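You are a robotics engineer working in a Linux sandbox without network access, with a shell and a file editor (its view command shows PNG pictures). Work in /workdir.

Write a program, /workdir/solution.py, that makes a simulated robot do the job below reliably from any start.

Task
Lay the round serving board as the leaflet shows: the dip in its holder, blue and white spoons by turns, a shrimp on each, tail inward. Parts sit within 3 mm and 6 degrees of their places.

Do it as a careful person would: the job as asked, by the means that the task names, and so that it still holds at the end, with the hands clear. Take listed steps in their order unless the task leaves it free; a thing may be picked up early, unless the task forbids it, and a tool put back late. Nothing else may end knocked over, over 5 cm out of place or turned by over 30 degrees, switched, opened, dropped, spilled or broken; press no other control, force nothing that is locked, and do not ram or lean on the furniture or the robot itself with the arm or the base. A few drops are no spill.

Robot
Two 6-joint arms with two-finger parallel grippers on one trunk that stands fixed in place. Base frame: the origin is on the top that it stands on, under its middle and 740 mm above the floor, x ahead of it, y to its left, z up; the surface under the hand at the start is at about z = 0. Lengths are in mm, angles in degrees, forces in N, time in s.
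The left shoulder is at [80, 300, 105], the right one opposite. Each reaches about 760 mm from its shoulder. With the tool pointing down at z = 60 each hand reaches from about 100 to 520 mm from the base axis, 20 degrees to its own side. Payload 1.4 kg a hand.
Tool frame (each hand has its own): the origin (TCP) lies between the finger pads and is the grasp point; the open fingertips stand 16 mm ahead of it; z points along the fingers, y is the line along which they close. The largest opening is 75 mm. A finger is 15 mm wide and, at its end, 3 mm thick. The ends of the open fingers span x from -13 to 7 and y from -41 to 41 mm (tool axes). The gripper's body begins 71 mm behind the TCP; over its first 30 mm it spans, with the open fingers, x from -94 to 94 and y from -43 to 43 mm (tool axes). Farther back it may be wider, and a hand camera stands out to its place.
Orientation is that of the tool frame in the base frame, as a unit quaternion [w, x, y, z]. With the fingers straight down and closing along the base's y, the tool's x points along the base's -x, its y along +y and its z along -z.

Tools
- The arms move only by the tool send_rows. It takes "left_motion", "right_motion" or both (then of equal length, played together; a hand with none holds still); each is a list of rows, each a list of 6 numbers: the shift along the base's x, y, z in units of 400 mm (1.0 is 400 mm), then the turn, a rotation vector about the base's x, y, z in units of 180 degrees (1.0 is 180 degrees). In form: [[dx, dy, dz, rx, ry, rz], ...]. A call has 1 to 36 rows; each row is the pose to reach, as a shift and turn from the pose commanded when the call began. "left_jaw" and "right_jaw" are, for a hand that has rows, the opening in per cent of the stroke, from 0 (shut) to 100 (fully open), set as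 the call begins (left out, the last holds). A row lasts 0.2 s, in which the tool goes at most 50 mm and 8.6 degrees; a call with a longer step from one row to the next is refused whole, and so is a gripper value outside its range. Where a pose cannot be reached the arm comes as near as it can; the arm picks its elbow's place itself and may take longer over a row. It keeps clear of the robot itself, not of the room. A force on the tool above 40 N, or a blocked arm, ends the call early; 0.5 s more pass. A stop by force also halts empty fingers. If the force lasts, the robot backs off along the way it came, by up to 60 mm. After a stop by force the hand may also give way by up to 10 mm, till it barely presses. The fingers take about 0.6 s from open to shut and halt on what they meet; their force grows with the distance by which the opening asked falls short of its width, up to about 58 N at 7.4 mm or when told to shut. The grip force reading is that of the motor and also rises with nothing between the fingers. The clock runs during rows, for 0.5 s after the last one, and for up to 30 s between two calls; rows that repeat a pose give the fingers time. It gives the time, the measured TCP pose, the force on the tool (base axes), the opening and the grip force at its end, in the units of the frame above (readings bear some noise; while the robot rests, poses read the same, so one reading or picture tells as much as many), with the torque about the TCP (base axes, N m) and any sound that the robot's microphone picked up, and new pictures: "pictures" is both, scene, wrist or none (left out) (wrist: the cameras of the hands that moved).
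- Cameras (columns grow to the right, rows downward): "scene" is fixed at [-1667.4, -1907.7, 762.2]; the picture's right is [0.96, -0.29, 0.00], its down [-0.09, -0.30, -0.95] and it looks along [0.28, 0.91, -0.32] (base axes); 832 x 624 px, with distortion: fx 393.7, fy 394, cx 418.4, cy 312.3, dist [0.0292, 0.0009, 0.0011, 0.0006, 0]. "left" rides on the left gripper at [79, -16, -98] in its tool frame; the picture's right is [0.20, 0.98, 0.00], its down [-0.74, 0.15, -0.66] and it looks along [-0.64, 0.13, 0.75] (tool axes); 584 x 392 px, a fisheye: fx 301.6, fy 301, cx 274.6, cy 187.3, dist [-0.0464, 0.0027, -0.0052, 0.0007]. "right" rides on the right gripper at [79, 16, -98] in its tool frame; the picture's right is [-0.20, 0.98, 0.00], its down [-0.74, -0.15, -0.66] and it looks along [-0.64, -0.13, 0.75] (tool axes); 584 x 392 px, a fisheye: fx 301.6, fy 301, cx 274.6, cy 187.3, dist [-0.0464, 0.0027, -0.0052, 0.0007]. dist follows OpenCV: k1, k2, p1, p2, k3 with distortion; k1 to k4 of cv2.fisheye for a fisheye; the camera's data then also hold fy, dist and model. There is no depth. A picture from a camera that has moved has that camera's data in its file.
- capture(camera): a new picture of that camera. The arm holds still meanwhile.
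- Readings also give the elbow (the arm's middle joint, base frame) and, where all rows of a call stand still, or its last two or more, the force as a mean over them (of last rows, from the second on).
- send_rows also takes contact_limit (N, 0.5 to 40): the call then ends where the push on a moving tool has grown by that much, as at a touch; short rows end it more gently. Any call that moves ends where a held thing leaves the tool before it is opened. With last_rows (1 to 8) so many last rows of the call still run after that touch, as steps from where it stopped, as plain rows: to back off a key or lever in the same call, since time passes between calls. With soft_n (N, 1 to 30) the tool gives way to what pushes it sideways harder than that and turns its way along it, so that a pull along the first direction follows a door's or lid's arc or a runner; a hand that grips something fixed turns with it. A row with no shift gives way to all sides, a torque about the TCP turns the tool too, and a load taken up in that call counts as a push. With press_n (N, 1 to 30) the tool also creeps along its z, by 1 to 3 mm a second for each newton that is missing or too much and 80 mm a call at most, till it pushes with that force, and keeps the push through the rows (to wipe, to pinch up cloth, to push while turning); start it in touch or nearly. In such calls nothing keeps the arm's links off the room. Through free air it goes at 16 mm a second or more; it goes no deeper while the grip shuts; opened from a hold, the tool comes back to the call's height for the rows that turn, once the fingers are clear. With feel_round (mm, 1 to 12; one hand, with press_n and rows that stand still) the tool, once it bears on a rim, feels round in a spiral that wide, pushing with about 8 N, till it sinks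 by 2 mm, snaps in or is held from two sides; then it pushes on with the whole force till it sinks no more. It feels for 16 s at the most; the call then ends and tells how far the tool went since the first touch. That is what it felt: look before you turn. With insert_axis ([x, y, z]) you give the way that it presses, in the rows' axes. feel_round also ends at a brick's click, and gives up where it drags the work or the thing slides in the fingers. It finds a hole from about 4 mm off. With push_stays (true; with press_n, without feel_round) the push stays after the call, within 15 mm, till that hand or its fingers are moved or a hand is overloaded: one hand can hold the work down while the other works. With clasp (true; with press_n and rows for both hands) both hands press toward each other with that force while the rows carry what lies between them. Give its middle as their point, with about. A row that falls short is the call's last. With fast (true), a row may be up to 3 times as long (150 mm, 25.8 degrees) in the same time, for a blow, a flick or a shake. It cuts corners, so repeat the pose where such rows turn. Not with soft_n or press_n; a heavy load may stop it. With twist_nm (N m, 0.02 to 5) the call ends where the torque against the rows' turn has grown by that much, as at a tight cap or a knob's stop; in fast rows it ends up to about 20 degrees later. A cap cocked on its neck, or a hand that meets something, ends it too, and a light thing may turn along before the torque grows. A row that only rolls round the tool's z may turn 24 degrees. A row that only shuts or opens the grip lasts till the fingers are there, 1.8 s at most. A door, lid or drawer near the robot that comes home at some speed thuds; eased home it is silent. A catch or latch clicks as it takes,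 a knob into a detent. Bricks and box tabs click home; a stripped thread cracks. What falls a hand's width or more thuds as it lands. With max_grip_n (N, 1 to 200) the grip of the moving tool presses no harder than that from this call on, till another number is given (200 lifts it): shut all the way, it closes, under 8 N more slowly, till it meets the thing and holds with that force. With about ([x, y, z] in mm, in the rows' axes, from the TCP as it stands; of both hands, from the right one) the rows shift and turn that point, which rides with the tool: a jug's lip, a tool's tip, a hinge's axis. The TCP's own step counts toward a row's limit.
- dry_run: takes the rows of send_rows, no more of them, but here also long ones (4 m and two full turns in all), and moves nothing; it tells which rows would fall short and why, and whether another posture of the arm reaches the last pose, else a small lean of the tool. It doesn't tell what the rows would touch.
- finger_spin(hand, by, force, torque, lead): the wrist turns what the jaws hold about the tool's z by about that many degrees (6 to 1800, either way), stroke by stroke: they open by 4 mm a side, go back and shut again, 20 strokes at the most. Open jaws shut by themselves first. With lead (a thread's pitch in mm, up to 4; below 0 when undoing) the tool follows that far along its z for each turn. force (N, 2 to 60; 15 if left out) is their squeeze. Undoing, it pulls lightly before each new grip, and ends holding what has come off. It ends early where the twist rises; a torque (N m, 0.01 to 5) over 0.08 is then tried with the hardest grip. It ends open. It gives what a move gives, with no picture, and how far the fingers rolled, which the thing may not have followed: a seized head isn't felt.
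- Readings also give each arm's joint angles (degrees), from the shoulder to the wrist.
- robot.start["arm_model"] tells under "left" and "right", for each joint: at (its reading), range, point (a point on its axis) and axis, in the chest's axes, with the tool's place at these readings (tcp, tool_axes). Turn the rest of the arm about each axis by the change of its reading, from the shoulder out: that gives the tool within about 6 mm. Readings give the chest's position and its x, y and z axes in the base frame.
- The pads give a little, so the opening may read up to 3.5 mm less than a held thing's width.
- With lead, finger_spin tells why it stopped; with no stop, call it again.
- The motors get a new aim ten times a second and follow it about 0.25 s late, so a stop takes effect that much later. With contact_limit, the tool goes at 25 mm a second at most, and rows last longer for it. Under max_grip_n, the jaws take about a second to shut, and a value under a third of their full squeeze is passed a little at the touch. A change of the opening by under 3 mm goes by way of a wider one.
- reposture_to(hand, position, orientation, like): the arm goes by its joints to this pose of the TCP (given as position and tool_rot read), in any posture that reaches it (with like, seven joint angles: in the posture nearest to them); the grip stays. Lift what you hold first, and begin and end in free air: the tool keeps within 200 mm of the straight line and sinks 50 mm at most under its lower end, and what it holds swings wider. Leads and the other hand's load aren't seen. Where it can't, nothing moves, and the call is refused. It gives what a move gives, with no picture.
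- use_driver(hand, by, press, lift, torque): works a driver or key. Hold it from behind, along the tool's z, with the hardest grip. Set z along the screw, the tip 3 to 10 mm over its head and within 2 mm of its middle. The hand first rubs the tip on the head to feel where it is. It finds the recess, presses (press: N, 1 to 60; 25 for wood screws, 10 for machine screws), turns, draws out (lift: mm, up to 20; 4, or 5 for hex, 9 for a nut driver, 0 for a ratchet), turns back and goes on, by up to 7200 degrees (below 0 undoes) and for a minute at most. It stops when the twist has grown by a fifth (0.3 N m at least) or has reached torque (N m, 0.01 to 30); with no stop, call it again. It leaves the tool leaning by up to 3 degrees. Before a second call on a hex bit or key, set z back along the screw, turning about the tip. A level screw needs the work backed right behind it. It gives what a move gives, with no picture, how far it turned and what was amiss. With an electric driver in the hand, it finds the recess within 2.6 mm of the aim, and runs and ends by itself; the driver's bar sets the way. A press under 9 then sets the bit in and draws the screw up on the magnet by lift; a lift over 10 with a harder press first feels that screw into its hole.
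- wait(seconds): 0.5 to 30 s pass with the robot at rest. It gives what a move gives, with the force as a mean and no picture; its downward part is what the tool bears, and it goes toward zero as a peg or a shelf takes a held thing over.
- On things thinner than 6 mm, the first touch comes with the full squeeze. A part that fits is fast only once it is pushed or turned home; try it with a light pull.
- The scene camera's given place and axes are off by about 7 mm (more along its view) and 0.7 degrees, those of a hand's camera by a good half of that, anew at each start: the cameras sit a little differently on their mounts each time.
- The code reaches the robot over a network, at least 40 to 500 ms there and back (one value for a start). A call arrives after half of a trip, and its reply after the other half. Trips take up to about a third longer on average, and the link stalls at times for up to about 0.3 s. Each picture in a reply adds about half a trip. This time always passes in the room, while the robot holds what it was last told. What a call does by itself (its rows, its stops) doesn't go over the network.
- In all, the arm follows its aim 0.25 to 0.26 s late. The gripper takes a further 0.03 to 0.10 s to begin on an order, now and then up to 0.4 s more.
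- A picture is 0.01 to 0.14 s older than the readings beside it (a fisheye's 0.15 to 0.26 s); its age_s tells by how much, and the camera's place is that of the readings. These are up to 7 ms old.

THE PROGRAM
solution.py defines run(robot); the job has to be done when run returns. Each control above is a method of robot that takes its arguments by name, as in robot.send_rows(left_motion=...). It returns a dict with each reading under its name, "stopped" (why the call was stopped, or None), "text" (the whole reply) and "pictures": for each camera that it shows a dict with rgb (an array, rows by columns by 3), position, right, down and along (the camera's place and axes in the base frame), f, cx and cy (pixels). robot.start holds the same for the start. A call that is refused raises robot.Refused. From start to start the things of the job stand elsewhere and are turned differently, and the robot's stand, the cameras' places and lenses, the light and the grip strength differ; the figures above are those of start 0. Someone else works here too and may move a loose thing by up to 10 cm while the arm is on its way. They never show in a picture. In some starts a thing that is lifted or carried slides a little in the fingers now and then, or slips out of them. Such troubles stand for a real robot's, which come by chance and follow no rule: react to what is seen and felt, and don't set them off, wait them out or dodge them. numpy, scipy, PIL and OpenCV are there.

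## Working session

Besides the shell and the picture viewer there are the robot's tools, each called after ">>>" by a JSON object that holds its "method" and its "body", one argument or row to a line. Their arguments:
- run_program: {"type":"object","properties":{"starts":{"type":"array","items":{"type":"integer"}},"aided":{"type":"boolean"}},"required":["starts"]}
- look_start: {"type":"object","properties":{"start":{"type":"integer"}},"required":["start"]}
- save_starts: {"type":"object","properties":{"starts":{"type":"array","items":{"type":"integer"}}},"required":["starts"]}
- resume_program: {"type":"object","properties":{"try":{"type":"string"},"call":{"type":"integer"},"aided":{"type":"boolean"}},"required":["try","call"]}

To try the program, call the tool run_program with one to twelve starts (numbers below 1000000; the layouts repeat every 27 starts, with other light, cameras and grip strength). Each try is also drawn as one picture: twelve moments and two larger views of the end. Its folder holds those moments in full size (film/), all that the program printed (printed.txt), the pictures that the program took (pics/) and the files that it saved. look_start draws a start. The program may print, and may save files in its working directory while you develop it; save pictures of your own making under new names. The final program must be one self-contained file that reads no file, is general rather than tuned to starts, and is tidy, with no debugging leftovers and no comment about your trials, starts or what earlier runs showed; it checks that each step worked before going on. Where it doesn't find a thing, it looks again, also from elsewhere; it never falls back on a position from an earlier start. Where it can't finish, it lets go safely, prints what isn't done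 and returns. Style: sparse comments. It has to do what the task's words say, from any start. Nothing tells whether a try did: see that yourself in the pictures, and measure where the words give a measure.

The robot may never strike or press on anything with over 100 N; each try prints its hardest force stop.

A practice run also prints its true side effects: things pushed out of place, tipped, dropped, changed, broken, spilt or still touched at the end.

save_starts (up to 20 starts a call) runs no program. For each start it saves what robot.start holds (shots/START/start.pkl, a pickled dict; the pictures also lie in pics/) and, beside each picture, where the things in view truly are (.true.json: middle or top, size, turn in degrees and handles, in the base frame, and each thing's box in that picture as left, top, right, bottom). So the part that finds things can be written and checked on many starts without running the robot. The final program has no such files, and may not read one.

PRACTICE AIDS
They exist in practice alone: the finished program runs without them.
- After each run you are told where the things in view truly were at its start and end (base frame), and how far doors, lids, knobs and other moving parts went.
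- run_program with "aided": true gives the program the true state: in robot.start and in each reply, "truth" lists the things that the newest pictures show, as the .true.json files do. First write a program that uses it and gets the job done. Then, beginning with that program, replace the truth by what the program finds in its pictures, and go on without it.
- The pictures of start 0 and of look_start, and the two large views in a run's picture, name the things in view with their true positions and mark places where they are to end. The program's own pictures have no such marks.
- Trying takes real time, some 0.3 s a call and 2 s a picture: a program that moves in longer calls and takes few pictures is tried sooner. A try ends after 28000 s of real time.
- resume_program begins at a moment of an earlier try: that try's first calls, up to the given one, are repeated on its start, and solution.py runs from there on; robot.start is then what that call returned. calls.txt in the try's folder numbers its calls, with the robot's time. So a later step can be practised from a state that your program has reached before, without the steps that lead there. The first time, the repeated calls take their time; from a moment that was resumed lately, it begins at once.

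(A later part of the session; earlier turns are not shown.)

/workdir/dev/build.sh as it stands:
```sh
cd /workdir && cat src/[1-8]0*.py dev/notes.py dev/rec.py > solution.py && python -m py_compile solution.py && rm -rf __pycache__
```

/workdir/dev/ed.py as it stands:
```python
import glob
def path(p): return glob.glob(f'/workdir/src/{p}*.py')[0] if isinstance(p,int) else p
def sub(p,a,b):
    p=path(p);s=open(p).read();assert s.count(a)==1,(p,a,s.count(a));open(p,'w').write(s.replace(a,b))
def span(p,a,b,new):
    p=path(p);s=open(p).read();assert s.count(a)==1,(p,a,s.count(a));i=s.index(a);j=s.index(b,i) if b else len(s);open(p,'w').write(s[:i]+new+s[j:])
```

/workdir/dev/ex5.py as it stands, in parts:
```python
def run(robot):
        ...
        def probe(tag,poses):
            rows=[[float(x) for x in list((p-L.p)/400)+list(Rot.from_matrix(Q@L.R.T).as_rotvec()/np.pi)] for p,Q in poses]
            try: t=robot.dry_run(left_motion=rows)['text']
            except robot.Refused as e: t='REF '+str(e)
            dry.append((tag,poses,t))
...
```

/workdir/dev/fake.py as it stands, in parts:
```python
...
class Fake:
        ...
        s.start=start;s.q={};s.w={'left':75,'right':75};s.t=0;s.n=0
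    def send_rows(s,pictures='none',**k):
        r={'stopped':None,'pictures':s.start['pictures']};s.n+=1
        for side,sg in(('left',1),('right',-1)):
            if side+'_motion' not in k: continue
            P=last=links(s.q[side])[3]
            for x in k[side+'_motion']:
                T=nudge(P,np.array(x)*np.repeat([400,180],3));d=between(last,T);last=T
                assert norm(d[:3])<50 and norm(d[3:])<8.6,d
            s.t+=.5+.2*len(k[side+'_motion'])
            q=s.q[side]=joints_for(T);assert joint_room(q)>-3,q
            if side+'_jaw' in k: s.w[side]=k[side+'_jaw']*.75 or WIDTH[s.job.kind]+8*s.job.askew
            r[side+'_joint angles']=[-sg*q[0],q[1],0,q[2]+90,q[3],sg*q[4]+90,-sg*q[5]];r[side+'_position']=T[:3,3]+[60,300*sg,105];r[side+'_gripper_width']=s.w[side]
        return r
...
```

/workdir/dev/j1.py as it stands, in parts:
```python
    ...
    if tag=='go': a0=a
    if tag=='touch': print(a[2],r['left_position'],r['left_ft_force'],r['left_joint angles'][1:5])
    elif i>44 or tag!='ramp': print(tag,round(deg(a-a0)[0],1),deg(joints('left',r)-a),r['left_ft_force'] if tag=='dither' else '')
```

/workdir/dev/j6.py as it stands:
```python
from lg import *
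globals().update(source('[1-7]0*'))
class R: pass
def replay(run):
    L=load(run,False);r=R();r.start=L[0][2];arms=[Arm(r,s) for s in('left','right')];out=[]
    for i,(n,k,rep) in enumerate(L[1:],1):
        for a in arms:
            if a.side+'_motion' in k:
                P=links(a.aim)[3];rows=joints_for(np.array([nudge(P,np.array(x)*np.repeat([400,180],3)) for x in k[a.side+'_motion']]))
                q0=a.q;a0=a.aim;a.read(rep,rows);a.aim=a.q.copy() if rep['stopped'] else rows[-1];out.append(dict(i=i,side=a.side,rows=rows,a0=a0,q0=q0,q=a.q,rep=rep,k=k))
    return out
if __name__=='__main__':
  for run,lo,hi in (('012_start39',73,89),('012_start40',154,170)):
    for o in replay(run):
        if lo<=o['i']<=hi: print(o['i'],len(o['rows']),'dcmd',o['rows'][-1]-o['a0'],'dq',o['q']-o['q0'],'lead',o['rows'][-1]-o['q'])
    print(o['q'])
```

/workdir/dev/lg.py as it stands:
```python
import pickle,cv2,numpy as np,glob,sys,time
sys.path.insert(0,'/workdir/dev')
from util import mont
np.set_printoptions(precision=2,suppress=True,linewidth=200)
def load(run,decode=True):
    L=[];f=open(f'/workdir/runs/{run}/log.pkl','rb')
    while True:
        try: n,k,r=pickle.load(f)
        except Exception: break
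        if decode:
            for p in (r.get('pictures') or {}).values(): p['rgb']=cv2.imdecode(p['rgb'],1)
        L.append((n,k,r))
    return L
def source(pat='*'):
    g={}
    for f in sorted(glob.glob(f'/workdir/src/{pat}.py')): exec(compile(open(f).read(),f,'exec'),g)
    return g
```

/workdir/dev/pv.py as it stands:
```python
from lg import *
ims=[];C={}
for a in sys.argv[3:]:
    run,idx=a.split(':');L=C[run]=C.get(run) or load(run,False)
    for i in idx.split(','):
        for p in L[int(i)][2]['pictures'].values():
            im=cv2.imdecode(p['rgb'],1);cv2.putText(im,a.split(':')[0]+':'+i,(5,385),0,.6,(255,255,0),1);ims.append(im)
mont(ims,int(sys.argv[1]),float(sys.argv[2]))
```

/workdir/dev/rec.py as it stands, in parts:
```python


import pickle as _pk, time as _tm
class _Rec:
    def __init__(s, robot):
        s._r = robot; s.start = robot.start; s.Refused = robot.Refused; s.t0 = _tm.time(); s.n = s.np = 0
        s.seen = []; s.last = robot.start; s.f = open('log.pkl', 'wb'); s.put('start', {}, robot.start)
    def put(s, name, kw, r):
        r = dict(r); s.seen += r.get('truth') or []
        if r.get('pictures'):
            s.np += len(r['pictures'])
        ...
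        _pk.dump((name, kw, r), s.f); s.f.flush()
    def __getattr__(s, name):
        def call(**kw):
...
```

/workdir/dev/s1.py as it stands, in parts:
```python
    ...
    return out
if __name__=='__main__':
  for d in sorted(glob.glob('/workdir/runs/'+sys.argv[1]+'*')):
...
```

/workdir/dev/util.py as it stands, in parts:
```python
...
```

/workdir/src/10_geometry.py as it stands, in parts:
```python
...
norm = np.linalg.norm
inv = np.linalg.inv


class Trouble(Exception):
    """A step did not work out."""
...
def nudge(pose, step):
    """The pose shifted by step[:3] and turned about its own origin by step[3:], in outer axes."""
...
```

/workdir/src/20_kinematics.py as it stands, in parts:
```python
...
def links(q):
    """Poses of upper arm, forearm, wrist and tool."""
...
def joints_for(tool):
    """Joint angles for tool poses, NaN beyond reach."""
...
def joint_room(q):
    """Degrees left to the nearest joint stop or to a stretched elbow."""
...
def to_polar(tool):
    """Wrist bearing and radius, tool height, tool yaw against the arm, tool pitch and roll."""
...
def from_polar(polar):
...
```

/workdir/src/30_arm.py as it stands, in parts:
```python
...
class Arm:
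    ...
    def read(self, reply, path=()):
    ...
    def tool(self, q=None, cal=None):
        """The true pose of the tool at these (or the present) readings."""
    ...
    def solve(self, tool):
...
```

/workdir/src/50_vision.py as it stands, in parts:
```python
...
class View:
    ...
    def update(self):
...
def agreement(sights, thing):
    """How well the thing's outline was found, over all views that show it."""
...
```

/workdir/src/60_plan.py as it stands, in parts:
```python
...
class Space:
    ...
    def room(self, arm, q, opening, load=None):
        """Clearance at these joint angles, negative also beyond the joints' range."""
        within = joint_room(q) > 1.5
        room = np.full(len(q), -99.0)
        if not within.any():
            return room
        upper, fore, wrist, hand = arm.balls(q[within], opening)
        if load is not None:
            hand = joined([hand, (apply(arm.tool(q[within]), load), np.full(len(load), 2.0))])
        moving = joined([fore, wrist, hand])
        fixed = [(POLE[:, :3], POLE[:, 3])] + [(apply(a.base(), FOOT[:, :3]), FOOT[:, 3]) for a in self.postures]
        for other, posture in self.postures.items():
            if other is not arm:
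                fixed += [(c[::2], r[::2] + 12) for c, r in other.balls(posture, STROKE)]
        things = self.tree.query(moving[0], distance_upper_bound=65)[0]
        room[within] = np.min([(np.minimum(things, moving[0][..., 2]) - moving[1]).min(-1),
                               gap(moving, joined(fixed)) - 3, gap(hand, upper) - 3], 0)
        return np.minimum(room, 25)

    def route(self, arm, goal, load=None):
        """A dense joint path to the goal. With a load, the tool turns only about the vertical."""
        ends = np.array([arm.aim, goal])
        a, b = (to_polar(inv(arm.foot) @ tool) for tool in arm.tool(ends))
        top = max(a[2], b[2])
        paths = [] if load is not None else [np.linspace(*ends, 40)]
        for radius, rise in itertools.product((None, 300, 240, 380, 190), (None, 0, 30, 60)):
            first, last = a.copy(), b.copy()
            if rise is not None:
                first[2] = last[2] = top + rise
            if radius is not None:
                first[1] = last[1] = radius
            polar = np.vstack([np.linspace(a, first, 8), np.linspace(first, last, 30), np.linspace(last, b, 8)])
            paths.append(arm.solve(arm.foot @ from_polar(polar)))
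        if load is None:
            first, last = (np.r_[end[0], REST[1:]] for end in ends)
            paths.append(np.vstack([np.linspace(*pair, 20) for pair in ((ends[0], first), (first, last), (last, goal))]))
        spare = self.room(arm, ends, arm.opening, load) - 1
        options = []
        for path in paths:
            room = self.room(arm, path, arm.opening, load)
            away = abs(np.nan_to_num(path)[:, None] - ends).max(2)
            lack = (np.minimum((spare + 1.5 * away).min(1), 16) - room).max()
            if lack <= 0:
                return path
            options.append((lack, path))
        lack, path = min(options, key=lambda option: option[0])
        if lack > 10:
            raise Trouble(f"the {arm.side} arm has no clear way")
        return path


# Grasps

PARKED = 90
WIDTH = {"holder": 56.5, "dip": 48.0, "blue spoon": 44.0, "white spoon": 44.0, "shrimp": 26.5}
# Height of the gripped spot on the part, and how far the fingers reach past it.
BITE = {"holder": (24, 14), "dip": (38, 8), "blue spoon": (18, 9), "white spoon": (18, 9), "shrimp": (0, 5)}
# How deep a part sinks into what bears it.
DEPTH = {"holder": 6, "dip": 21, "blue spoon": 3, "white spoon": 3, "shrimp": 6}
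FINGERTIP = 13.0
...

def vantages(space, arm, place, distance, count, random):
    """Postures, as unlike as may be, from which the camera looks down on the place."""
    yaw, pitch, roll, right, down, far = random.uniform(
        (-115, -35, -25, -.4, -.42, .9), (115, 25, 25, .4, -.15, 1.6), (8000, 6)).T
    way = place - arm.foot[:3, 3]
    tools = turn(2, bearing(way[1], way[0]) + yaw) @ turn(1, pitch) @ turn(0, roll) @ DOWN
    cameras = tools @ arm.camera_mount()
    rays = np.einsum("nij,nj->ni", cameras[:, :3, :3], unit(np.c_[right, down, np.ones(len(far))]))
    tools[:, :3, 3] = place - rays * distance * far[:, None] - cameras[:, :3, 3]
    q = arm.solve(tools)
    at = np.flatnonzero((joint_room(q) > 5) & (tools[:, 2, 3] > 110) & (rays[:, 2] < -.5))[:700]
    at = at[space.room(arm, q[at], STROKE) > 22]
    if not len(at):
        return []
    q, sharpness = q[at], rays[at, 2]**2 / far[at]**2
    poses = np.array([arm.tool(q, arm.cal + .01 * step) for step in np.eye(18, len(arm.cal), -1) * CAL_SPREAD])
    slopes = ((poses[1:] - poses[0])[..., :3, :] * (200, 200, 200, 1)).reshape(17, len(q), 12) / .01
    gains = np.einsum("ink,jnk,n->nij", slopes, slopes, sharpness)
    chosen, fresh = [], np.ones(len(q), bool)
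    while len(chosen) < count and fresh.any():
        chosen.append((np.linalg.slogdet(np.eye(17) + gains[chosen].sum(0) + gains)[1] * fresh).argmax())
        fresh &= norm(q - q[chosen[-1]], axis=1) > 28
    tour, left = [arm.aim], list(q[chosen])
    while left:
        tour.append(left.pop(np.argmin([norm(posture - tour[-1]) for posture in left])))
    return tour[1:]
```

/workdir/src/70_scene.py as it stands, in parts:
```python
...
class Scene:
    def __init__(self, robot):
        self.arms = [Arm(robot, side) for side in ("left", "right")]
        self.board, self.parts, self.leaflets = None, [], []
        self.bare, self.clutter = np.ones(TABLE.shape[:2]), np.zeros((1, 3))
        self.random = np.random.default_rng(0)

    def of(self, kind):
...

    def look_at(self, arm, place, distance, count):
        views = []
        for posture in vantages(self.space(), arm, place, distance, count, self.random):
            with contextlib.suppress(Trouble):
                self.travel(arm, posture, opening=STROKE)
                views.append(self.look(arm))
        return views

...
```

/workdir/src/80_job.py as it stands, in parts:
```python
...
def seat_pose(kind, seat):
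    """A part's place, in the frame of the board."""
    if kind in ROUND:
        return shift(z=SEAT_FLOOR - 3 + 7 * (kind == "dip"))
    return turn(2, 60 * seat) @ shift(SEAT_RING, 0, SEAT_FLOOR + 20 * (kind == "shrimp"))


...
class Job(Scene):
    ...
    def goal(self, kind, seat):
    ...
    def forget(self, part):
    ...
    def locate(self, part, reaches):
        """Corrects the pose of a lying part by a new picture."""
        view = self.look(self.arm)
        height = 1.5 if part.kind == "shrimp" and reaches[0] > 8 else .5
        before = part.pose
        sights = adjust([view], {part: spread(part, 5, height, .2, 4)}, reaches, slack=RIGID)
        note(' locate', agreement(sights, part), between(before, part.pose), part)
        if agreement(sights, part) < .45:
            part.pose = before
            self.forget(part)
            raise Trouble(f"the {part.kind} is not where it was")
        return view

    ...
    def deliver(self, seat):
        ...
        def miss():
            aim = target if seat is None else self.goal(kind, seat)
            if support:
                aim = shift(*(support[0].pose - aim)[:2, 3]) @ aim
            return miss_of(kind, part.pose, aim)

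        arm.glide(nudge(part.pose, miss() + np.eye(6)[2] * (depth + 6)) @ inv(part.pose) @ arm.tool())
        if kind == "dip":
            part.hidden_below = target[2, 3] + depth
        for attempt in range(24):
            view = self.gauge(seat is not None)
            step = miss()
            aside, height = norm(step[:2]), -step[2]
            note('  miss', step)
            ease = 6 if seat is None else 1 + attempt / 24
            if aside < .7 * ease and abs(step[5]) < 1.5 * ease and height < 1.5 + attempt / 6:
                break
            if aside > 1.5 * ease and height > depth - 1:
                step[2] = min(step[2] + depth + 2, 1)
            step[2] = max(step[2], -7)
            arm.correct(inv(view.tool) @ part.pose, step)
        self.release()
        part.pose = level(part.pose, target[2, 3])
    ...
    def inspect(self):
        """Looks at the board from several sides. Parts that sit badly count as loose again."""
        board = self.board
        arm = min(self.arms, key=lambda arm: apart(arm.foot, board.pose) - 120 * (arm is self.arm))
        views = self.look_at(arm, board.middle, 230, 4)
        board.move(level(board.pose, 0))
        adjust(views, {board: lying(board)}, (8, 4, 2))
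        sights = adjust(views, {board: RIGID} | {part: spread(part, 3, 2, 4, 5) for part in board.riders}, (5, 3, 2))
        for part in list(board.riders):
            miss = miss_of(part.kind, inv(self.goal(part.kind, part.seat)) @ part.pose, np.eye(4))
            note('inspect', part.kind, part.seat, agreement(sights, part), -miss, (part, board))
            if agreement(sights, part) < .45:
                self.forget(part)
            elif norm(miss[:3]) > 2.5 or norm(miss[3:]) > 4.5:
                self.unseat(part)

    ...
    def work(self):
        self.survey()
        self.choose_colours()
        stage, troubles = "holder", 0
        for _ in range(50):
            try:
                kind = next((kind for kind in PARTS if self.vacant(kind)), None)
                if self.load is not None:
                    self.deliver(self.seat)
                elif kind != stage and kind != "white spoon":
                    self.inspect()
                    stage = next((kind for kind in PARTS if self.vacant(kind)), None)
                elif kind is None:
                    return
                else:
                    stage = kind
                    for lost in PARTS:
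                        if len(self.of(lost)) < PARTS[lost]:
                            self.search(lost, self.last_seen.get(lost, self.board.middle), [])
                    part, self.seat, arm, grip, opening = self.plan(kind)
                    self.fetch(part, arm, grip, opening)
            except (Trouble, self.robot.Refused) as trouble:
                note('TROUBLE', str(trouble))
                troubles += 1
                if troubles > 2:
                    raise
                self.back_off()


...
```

```bash
cd /workdir; cat > dev/s2.py <<'E'
from lg import *
G=source('[1-3]0*');globals().update(G)
class R: pass
def track(run):
    L=load(run,False);r=R();r.start=L[0][2];arms={s:Arm(r,s) for s in('left','right')};out=[]
    cmd={s:links(a.q)[3] for s,a in arms.items()}
    for i,(n,k,rep) in enumerate(L[1:],1):
        if n!='send_rows': continue
        for s,a in arms.items():
            if s+'_motion' not in k: continue
            P=np.array([nudge(cmd[s],np.array(x)*np.repeat([400,180],3)) for x in k[s+'_motion']])
            rows=joints_for(P);q0=a.q.copy();a0=joints_for(cmd[s]);a.read(rep)
            cmd[s]=links(a.q)[3] if rep['stopped'] else P[-1]
            out.append(dict(i=i,s=s,q0=q0,a0=a0,rows=rows,q=a.q.copy(),w=a.opening,f=rep[s+'_ft_force'],stop=rep['stopped']))
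    return out
if __name__=='__main__':
  for run in sys.argv[1:]:
    T=track(run)
    for s in('left','right'):
        D=[t for t in T if t['s']==s and len(t['rows'])>4 and not t['stop']]
        print(run,s,len(D))
        for j in range(6):
            X=[];Y=[]
            for t in D:
                r=np.r_[t['a0'][j],t['rows'][:,j]];k=np.flatnonzero(abs(r-r[-1])>2)
                if not len(k): continue
                d=np.sign(r[-1]-r[k[-1]]);q=t['q'];u,f,w,tool=links(q)
                rr=lambda p:np.hypot(p[0,3],p[1,3])*np.sign(p[:2,3]@[np.cos(np.radians(q[0])),np.sin(np.radians(q[0]))])
                arm=[0,rr(w)-20,rr(w)-rr(f),np.cos(np.radians(q[1:4].sum()))*400,0,0][j]/400
                X.append([1,d,arm,d*arm]);Y.append(r[-1]-q[j])
            X=np.array(X);Y=np.array(Y);c=np.linalg.solve(X.T@X+np.diag([.1,0,.001,.01]),X.T@Y)
            print('   j%d'%(j+1),c,'res %.2f'%np.std(Y-X@c),end='' if j%2==0 else '\n')
E
python dev/s2.py 016_start8 016_start3 016_start7 015_start10 015_start38
```

```text
016_start8 left 20
   j1 [0.03 0.27 0.   0.  ] res 0.17   j2 [-0.01  0.09 -0.03  0.66] res 0.19
   j3 [ 0.2  -1.18 -0.45  2.79] res 0.19   j4 [-0.02  0.51  0.11 -0.57] res 0.08
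   j5 [-0.01  0.4   0.    0.  ] res 0.15   j6 [-0.02  0.27  0.    0.  ] res 0.12
016_start8 right 185
   j1 [0.07 0.26 0.   0.  ] res 0.11   j2 [-0.02  0.42 -0.06  0.06] res 0.29
   j3 [-0.24 -0.16  0.12  0.85] res 0.31   j4 [ 0.    0.25  0.06 -0.17] res 0.23
   j5 [-0.04  0.54  0.    0.  ] res 0.21   j6 [0.04 0.45 0.   0.  ] res 0.15
016_start3 left 107
   j1 [-0.07  0.24  0.    0.  ] res 0.18   j2 [-0.03  0.08 -0.03  0.62] res 0.25
   j3 [-0.03  0.83 -0.22 -0.67] res 0.37   j4 [ 0.04  0.21 -0.08 -0.15] res 0.26
   j5 [-0.    0.54  0.    0.  ] res 0.14   j6 [-0.08  0.35  0.    0.  ] res 0.18
016_start3 right 19
   j1 [-0.03  0.31  0.    0.  ] res 0.22   j2 [-0.12 -0.19  0.12  1.17] res 0.17
   j3 [-0.08  0.6  -0.07  0.13] res 0.37   j4 [-0.11 -0.18  0.85  2.3 ] res 0.25
   j5 [-0.1   0.49  0.    0.  ] res 0.14   j6 [0.04 0.43 0.   0.  ] res 0.23
016_start7 left 20
   j1 [-0.04  0.2   0.    0.  ] res 0.14   j2 [ 0.02 -0.05  0.02  0.91] res 0.35
   j3 [-1.04  1.34  1.18 -1.25] res 0.54   j4 [-0.1   0.24  0.69  0.56] res 0.28
   j5 [0.04 0.43 0.   0.  ] res 0.11   j6 [-0.08  0.46  0.    0.  ] res 0.23
016_start7 right 34
   j1 [-0.01  0.27  0.    0.  ] res 0.17   j2 [ 0.21  0.15 -0.5   0.52] res 0.33
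   j3 [-0.29  1.09  0.48 -0.96] res 0.23   j4 [-0.03  0.26 -0.22 -0.26] res 0.19
   j5 [-0.02  0.57  0.    0.  ] res 0.16   j6 [-0.15  0.37  0.    0.  ] res 0.20
015_start10 left 63
   j1 [-0.    0.31  0.    0.  ] res 0.16   j2 [ 0.16  0.13 -0.22  0.69] res 0.28
   j3 [-0.24  0.63  0.22 -0.13] res 0.29   j4 [ 0.02  0.29 -0.02  0.19] res 0.27
   j5 [-0.    0.53  0.    0.  ] res 0.20   j6 [0.01 0.39 0.   0.  ] res 0.18
015_start10 right 48
   j1 [0.03 0.27 0.   0.  ] res 0.13   j2 [-0.23 -0.12  0.2   0.93] res 0.22
   j3 [ 0.24 -0.65 -0.51  1.89] res 0.31   j4 [ 0.08  0.36 -0.12  0.24] res 0.23
   j5 [-0.03  0.48  0.    0.  ] res 0.17   j6 [0.04 0.46 0.   0.  ] res 0.17
015_start38 left 33
   j1 [-0.01  0.25  0.    0.  ] res 0.13   j2 [ 0.33  0.15 -0.66  0.7 ] res 0.23
   j3 [ 0.48 -0.06 -0.89  1.03] res 0.23   j4 [ 0.11  0.42 -0.59 -0.24] res 0.22
   j5 [0.02 0.41 0.   0.  ] res 0.16   j6 [0.01 0.46 0.   0.  ] res 0.21
015_start38 right 76
   j1 [-0.01  0.22  0.    0.  ] res 0.12   j2 [-0.12  0.09  0.19  0.56] res 0.23
   j3 [-0.13  0.51  0.18  0.  ] res 0.24   j4 [-0.04  0.39  0.17  0.12] res 0.25
   j5 [0.04 0.46 0.   0.  ] res 0.17   j6 [-0.05  0.36  0.    0.  ] res 0.24
```

```bash
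cd /workdir; cat > dev/s3.py <<'E'
from s2 import *
T=track(sys.argv[1]);a,b=int(sys.argv[2]),int(sys.argv[3])
for t in T:
    if a<=t['i']<=b: print(t['i'],t['s'][0],len(t['rows']),'peak',(t['rows'][max(-2,-len(t['rows']))]-t['q0'])[1:4],'end',(t['rows'][-1]-t['q0'])[1:4],'moved',(t['q']-t['q0'])[1:4],'f',np.array(t['f']),t['w'])
E
python dev/s3.py 016_start8 78 98; python dev/pv.py 3 0.8 016_start8:81,83,85
```

```text
78 r 12 peak [ 54.68 -76.9   13.97] end [ 56.38 -79.28  14.41] moved [ 55.38 -78.39  14.02] f [-3.1  3.7 -1.1] 68.6
79 r 1 peak [ 1.   -0.89  0.39] end [ 1.   -0.89  0.39] moved [-0.   -0.01 -0.01] f [-4.   4.  -2.3] 68.6
80 r 7 peak [10.54 -9.18 -0.08] end [ 9.55 -8.66 -0.5 ] moved [ 9.8  -9.62  0.07] f [ 4.2 -3.7  1.3] 68.6
81 r 1 peak [-0.25  0.96 -0.57] end [-0.25  0.96 -0.57] moved [0.03 0.02 0.01] f [ 1.6 -2.1  1.4] 68.6
82 r 7 peak [-3.43 11.05 -8.64] end [-2.37 10.53 -8.22] moved [-2.42 11.49 -8.9 ] f [ 2.2 -1.1  1.1] 68.6
83 r 1 peak [ 0.04 -0.96  0.69] end [ 0.04 -0.96  0.69] moved [-0.01 -0.01 -0.01] f [ 2.2 -2.1 -0.2] 68.6
84 r 3 peak [-1.45 -0.    0.  ] end [-0.51 -0.   -0.  ] moved [-0.38  1.23 -0.88] f [ 6.2 -4.9  0.7] 68.6
85 r 1 peak [-0.13 -1.23  0.88] end [-0.13 -1.23  0.88] moved [0.03 0.03 0.02] f [ 1.7 -1.3  0.3] 68.6
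86 r 3 peak [-1.72 -0.    0.  ] end [-0.79 -0.    0.  ] moved [-0.25  0.25 -0.23] f [0.1 0.6 0.1] 68.6
87 r 1 peak [-0.54 -0.25  0.23] end [-0.54 -0.25  0.23] moved [-0.04  0.03 -0.  ] f [ 0.  -0.7  0.6] 68.6
88 r 3 peak [-1.62 -0.    0.  ] end [-0.69 -0.    0.  ] moved [-0.14  0.17  0.09] f [-0.5  1.3 -1.1] 68.6
89 r 1 peak [-0.55 -0.17 -0.09] end [-0.55 -0.17 -0.09] moved [-0.02 -0.    0.01] f [ 0.   0.2 -1.6] 68.6
90 r 3 peak [-1.54  0.   -0.  ] end [-0.6 -0.   0. ] moved [-0.04 -0.25  0.13] f [ 0.9 -1.6  0.1] 68.6
91 r 1 peak [-0.56  0.25 -0.13] end [-0.56  0.25 -0.13] moved [-0.    0.    0.01] f [ 1.6 -1.2  0.6] 68.6
92 r 3 peak [-1.37 -0.    0.  ] end [-0.44 -0.   -0.  ] moved [-0.    0.14  0.03] f [ 0.2 -0.4  0.5] 68.6
93 r 1 peak [-0.44 -0.14 -0.03] end [-0.44 -0.14 -0.03] moved [-0.01 -0.    0.01] f [ 1.7 -0.9 -0.3] 68.6
94 r 3 peak [-1.43 -0.    0.  ] end [-0.5 -0.   0. ] moved [-0.24  0.51 -0.36] f [-0.7  0.7 -0.3] 68.6
95 r 2 peak [-0.26 -0.51  0.36] end [-0.26 -0.51  0.36] moved [-0.26  0.05  0.33] f [-0.8  0.7  0.2] 47.3
96 r 1 peak [-0.   -0.55  0.03] end [-0.   -0.55  0.03] moved [-0.02 -0.02 -0.01] f [ 2.7 -1.5  0.9] 47.3
97 r 8 peak [  1.22 -14.79  14.5 ] end [  0.19 -14.27  14.08] moved [  0.89 -13.31  13.89] f [ 3.9 -2.7  1. ] 47.3
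98 r 1 peak [-0.7  -0.96  0.19] end [-0.7  -0.96  0.19] moved [-0.02  0.08 -0.02] f [ 3.2 -3.4 -0.2] 47.3
```

View /workdir/view/m.png

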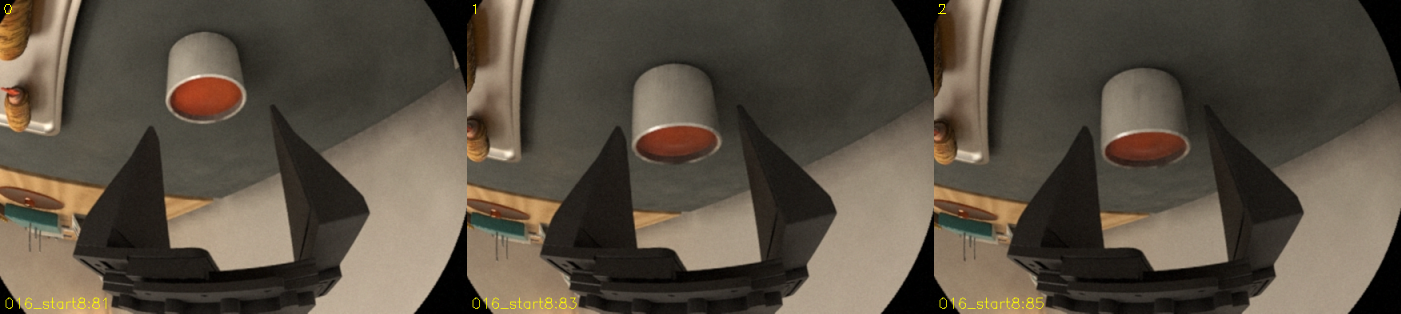

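```bash
cd /workdir; cat > dev/s4.py <<'E'
from lg import *
L=load(sys.argv[1],False);a,b=int(sys.argv[2]),int(sys.argv[3])
for i in range(a,b+1):
    n,k,r=L[i];s='left' if 'left_motion' in k else 'right'
    print(i,r['time_s'],r[s+'_joint angles'],r[s+'_position'],(np.array(k[s+'_motion'])*np.repeat([400,180],3))[-2:].round(1).tolist(), r['text'][:0])
print(L[b][2]['text'][:900])
E
python dev/s4.py 016_start8 78 87; sed -n 1,60p dev/j10.py | cut -c1-220
```

```text
78 185.7 [-41.8, 47.7, 0.0, 41.4, 64.3, 87.7, 2.8] [458.7, -645.2, 112.4] [[105.9, -235.8, -9.4, -43.8, 10.4, 61.9], [107.0, -242.7, -12.2, -44.9, 11.1, 63.8]] 
79 186.7 [-41.9, 47.7, 0.0, 41.4, 64.3, 87.7, 2.8] [458.7, -645.3, 112.5] [[0.0, 0.0, 0.0, 0.0, 0.0, 0.0]] 
80 189.0 [-42.1, 57.5, 0.0, 31.8, 64.4, 88.0, 2.6] [476.0, -666.0, 75.6] [[17.2, -17.3, -41.4, 0.4, 0.7, -0.1], [18.5, -16.9, -34.5, -0.1, -0.1, 0.0]] 
81 190.0 [-42.1, 57.5, 0.0, 31.8, 64.4, 88.1, 2.6] [476.0, -665.8, 75.1] [[0.0, 0.0, 0.0, 0.0, 0.0, 0.0]] 
82 192.3 [-42.1, 55.1, 0.0, 43.3, 55.5, 88.1, 2.6] [476.2, -665.6, 44.9] [[1.5, -1.0, -16.9, -0.8, -0.8, -0.0], [0.9, -0.3, -24.4, -0.1, -0.1, 0.0]] 
83 193.2 [-42.1, 55.1, 0.0, 43.3, 55.5, 88.1, 2.6] [476.3, -665.6, 45.0] [[0.0, 0.0, 0.0, 0.0, 0.0, 0.0]] 
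84 194.7 [-42.1, 54.7, 0.0, 44.5, 54.6, 88.2, 2.6] [475.4, -665.7, 42.7] [[0.9, -0.2, 9.5, -0.8, -1.0, 0.1], [0.2, 0.4, 0.7, -0.2, -0.3, 0.1]] 
85 195.8 [-42.0, 54.7, 0.0, 44.5, 54.6, 88.2, 2.6] [475.4, -665.3, 42.2] [[0.0, 0.0, 0.0, 0.0, 0.0, 0.0]] 
86 197.2 [-42.1, 54.5, 0.0, 44.8, 54.4, 88.3, 2.6] [475.7, -665.5, 43.4] [[0.1, -0.4, 8.6, -0.9, -0.8, -0.0], [-0.5, 0.1, -0.2, -0.2, -0.1, -0.0]] 
87 198.2 [-42.1, 54.4, 0.0, 44.8, 54.4, 88.3, 2.6] [475.6, -665.6, 43.6] [[0.0, 0.0, 0.0, 0.0, 0.0, 0.0]] 
time_s: 198.2
left_position: [60.6, 449.3, 172.4]
left_tool_rot: [0.063, -0.703, 0.706, 0.062]
left_ft_force: [0.1, -0.5, 0.3]
left_mean force: [0.22, 0.57, -0.08]
left_torque: [-0.01, 0.02, -0.01]
left_gripper_width: 75.0
left_gripper_force: 0.1
left_joint angles: [-89.9, -24.9, 0.0, 112.0, 82.8, 89.9, -0.1]
left_elbow: [60.0, 208.9, 344.1]
right_position: [475.6, -665.6, 43.6]
right_tool_rot: [0.219, 0.367, 0.902, -0.063]
right_ft_force: [0.0, -0.7, 0.6]
right_mean force: [1.21, -1.26, -0.29]
right_torque: [0.0, 0.05, 0.01]
right_gripper_width: 68.6
right_gripper_force: 0.0
right_joint angles: [-42.1, 54.4, 0.0, 44.8, 54.4, 88.3, 2.6]
right_elbow: [233.9, -457.0, 259.0]
right joints allow a turn about the tool's z of: [110.0, -120.0]
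chest position: [-0.3, -0.1, 105.0]
chest axes: [[1.0, 0.0, 0.0], [0.0, 1.0, 0.0], [0.0, 0.0, 1.0]]
from j6 import *
O=[o for s in (39,40,46,53) for o in replay('012_start%d'%s) if len(o['rows'])>=3 and not o['rep']['stopped']]
def last_dir(o):
    R=np.vstack([o['q0'],o['rows']]);d=np.zeros(6)
    for r in R[::-1]:
        x=R[-1]-r;d=np.where((d==0)&(abs(x)>1.6),np.sign(x),d)
    return d
D=np.array([last_dir(o) for o in O]);Ld=np.array([o['rows'][-1]-o['q'] for o in O]);Q=np.array([o['q'] for o in O]);N=np.array([len(o['rows']) for o in O])
V=np.array([abs(o['rows'][-1]-o['rows'][-2]) for o in O])
print(len(O))
for j in range(6):
    for sg in(-1,1):
        k=D[:,j]==sg;X=np.c_[np.ones(k.sum()),np.sin(np.radians(Q[k,1])),np.minimum(V[k,j],3)-1];c=np.linalg.lstsq(X,Ld[k,j],rcond=None)[0]
        print(j+1,sg,k.sum(),c,(Ld[k,j]-X@c).std().round(2),np.percentile(Ld[k,j],[10,50,90]))
```

```bash
cd /workdir; cat dev/r1.py; cd dev; python r1.py 5 | head -70; grep -n -B3 -A1 TROUBLE ../runs/016_start7/notes.txt | head -20; head -20 ../runs/016_start7/notes.txt | cut -c1-100
```

```text
from fake import *
orig=Space.route
def route(s,arm,goal,load=None):
    try: return orig(s,arm,goal,load)
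    except Trouble:
        print(arm.side,arm.aim,goal,arm.tool(arm.aim)[:3,3],arm.tool(goal)[:3,3],s.room(arm,np.array([arm.aim,goal]),arm.opening,load),arm.opening,[to_polar(inv(arm.foot)@arm.tool(q)) for q in(arm.aim,goal)]);raise SystemExit
Space.route=route
no=int(sys.argv[1]);r=Fake(pickle.load(open(f'/workdir/shots/{no}/start.pkl','rb')));j=r.job=J(r);j.no=no;G['note']=lambda *a:0
for a in j.arms: a.q=a.aim=r.q[a.side]=parked(a)
j.work()
left [ 18.94  -1.47  18.75  83.63 -30.98 105.35] [ -99.1    34.55  -23.12   84.36   22.46 -106.14] [295.57 329.49 115.48] [  21.15 -108.19   80.  ] [25.   16.31] 46.5 [array([  19.1 ,  250.33,   10.48, -101.7 ,  -32.41,   -2.66]), array([-99.14, 416.35, -25.  , 105.14, -24.  ,   0.  ])]
19-[45 111s] plan holder [ 480.7 -144.1   -0.1] seat 0 [inf 1.8]
20-[45 111s]  fetch right [ 15.   0. -16.] [ 20.4  37.7 -13.1  49.7  -3.5   5.7]
21-[47 134s]  locate 0.0 [0. 0. 0. 0. 0. 0.] est-true [ -6.2 -72.1   0.2] yaw 0.0 tilt 0.1/0 z [0.0, 28.0]
22:[47 134s] TROUBLE the holder is not where it was
23-[52 148s] plan holder [481.3 -66.6  -0. ] seat 0 [inf 1.9]
--
43-[84 210s] inspect holder 0 0.91 [-0.5  0.5 -0.3 -0.5  0.5 -0. ] | err [-0.6 -0.6 -0.3] yaw 0.0 true tilt 0 z [17.0, 45.0]
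44-[84 210s] plan dip [ 450.4 -617.8    0. ] seat 0 [inf  2.]
45-[84 210s]  fetch right [75.  0. 16.] [ -28.9   49.1  -32.7   69.9  -18.3 -104. ]
46:[84 210s] TROUBLE the right arm has no clear way
47-[84 210s] plan dip [ 450.4 -617.8    0. ] seat 0 [inf  2.]
48-[84 210s]  fetch right [75.  0. 16.] [ -28.9   49.1  -32.7   69.9  -18.3 -104. ]
49:[84 210s] TROUBLE the right arm has no clear way
[45 111s] survey 38 views [(array([428., 640.]), 0.57), (array([ 520., -432.]), 0.48), (array([ 184.
[45 111s] left [ 0.3  0.6  0.4  3.4  0.9 -4.7  0.2  0.   0.1  0.  -0.   0.1  4.3  3.8 -1.3  0.3 -0.9
[45 111s] right [ 0.2  0.4  0.  -0.2  2.3 -0.3  0.2 -0.1  0.  -0.2  0.4  0.1 -4.3 -3.8 -1.  -0.  -0.
[45 111s]    board [ 273.  -374.4   -0. ] 33.44 est-true [-0.2  3.3 -1.1] yaw 0.4 tilt 0.1/0 z [0.0,
[45 111s]    holder [ 480.7 -144.1   -0.1] -0.0 est-true [-4.2  4.9  0.2] yaw 0.0 tilt 0.1/0 z [0.0,
[45 111s]    dip [ 450.4 -617.8    0. ] 0.0 est-true [0.3 3.2 0.2] yaw 0.0 tilt 0.1/0 z [0.0, 41.0]
[45 111s]    blue spoon [ 297.  -126.3    0.1] 89.08 est-true [3.4 5.6 0.1] yaw 1.1 tilt 0.0/0 z [0.
[45 111s]    blue spoon [ 397.1 -174.6    0. ] 85.76 est-true [3.7 5.2 0. ] yaw 0.8 tilt 0.0/0 z [0.
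[45 111s]    blue spoon [ 203.  -143.3   -0. ] -157.87 est-true [ 3.8 -3.7  0. ] yaw 1.1 tilt 0.0/0 
[45 111s]    white spoon [286.3  18.2   0. ] 92.88 est-true [ 3.4  6.8 -0. ] yaw 0.9 tilt 0.1/0 z [0
[45 111s]    white spoon [206.3 128.5   0. ] -160.54 est-true [ 6.9 -4.5 -0. ] yaw 0.5 tilt 0.1/0 z 
[45 111s]    white spoon [446.    5.7  -0. ] -159.17 est-true [ 4.2 -6.4 -0.1] yaw 0.8 tilt 0.3/0 z 
[45 111s]    shrimp [ 285.2 -658.1   16.5] -95.31 est-true [-1.5  0.3 -0.6] yaw 0.7 tilt 0.0/0 z [4.
[45 111s]    shrimp [  36.2 -545.1   14.4] -130.81 est-true [-1.  -0.7  1.3] yaw 1.2 tilt 0.0/0 z [0
[45 111s]    shrimp [  64.  -706.2   13.2] -98.96 est-true [-0.3  0.1  0.1] yaw 0.0 tilt 0.0/0 z [0.
[45 111s]    shrimp [ 286.5 -754.    16.8] -86.58 est-true [-1.4  1.8 -0.3] yaw 0.4 tilt 0.0/0 z [4.
[45 111s]    shrimp [ 360.4 -707.1   16.6] 82.83 est-true [ 2.6 -1.3 -0.4] yaw 0.8 tilt 0.0/0 z [4.0
[45 111s]    shrimp [ 244.8 -553.9   13.1] -169.78 est-true [ 0.5 -1.6  0.1] yaw 1.2 tilt 0.0/0 z [0
[45 111s] plan holder [ 480.7 -144.1   -0.1] seat 0 [inf 1.8]
[45 111s]  fetch right [ 15.   0. -16.] [ 20.4  37.7 -13.1  49.7  -3.5   5.7]
```

```bash
cd /workdir/dev; python - <<'E'
from ed import *
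span(60,'    def route(self, arm, goal, load=None):','\n\n# Grasps','''    def route(self, arm, goal, load=None):
        """A dense joint path to the goal. With a load, the tool turns only about the vertical."""
        ends = np.array([arm.aim, goal])
        a, b = (to_polar(inv(arm.foot) @ tool) for tool in arm.tool(ends))
        spare = self.room(arm, ends, arm.opening, load) - 1

        def through(knots):
            legs = map(np.linspace, [a, *knots], [*knots, b], (10, 18, 18, 10))
            return arm.solve(arm.foot @ from_polar(np.vstack(list(legs))))

        def lack(path):
            away = abs(np.nan_to_num(path)[:, None] - ends).max(2)
            wanted = np.minimum((spare + 1.5 * away).min(1), 16)
            return np.maximum(wanted - self.room(arm, path, arm.opening, load), 0)

        def trials():
            for radius, rise in itertools.product((None, 300, 240, 380, 190), (None, 0, 30, 60)):
                knots = np.linspace(a, b, 3)
                knots[:, 1] = radius or knots[:, 1]
                knots[:, 2] = knots[:, 2] if rise is None else knots[:, 2].max() + rise
                yield knots
            scale = np.array([20, 40, 30, 25, 10, 6]) * (np.arange(6) < (6 if load is None else 4))
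            for _ in range(400):
                yield best + RANDOM.normal(0, scale, (3, 6)) * (RANDOM.random((3, 6)) < .35)

        if load is None and not lack(np.linspace(*ends, 40)).any():
            return np.linspace(*ends, 40)
        best, least = None, np.inf
        for knots in trials():
            amiss = norm(lack(through(knots)))
            if amiss < least:
                best, least = knots, amiss
            if least < 2:
                break
        if lack(through(best)).max() > 10:
            raise Trouble(f"the {arm.side} arm has no clear way")
        return through(best)
''')
sub(60,'''        within = joint_room(q) > 1.5
        room = np.full(len(q), -99.0)
''','''        within = joint_room(q) > 1.5
        room = joint_room(q) / 2 - 40
''')
sub(10,'inv = np.linalg.inv\n','inv = np.linalg.inv\nRANDOM = np.random.default_rng(0)\n')
sub(60,'count, random):','count):');sub(60,'= random.uniform(','= RANDOM.uniform(')
sub(70,'        self.random = np.random.default_rng(0)\n','');sub(70,', count, self.random)',', count)')
sub(60,'"dip": 21,','"dip": 17,')
sub(80,'SEAT_FLOOR - 3 + 7 *','SEAT_FLOOR - 3 + 11 *')
E
(python fake.py 5 7 26 2 4 > /tmp/f1.txt &  python fake.py 9 16 18 21 22 > /tmp/f2.txt; wait; cat /tmp/f1.txt /tmp/f2.txt)
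```

```text
5 hL0 dR0 bL3 bL1 bL5 wL2 wL0 wL[475. 608.] wL4 sL1 sL5 sL4 sR0 sL3 sL2 robot 662 s, cpu 25
7 hR0 dR0 bR2 bR0 bR4 wR3 wR1 wR5 sR0 sR5 sR1 sR2 sR3 sR4 robot 516 s, cpu 13
26 hL0 dL0 bL3 bL1 bL5 wL4 wL0 wL[368. 607.] wL2 sL0 sL1 sL3 sL2 sR5 sR[ 347. -134.] sL4 robot 643 s, cpu 22
2 hR0 dR0 bR2 bR4 bR0 wR5 wR3 wR1 sR0 sR1 sR4 sR3 sR5 sR[ 326. -597.] sR2 robot 532 s, cpu 15
4 hR0 dR0 bR3 bR1 bR5 wR2 wR0 wL[391.  18.] wR4 sR0 sR1 sR2 sR4 sR5 sR3 robot 565 s, cpu 30
9 hL0 dR0 bL4 bL2 bL[ 95. 517.] bL0 wL3 wL5 wL1 sR0 sR5 sR1 sR4 sR2 sR3 robot 804 s, cpu 15
16 hL0 dL0 bL4 bL2 bL0 wL3 wL5 wL[333. 634.] wL1 sL1 sL2 sL3 sR0 sR5 sL4 robot 639 s, cpu 16
18 hL0 dL0 bL4 bL2 bL[170. 721.] bL0 wL3 wL5 wL1 sL2 sR1 sL5 sL4 sL3 sL0 robot 621 s, cpu 16
21 hL0 dL0 bL2 bL0 bL4 wL3 wL5 wL1 sL5 sL2 sL1 sR4 sL0 robot 558 s, cpu 15
22 hR0 dR0 bR2 bR4 wR3 wR1 wR5 sR5 sR1 sR2 sR3 sR[ 210. -769.] sR0 sR[ 126. -693.] sR4 robot 588 s, cpu 14
```

```bash
cd /workdir/dev; python - <<'E'
from ed import *
sub(80,'for attempt in range(24):','for attempt in range(12):');sub(80,'1 + attempt / 24','1 + attempt / 12')
sub(80,'elif norm(miss[:3]) > 2.5 or norm(miss[3:]) > 4.5:','elif norm(miss[:3]) > 92.5 or norm(miss[3:]) > 94.5:')
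sub(80,'''            if agreement(sights, part) < .45:
                self.forget(part)''','''            if agreement(sights, part) < -.45:
                self.forget(part)''')
sub(80,'troubles > 2','troubles > 3')
E
sh build.sh
```

```text
(no output)
```

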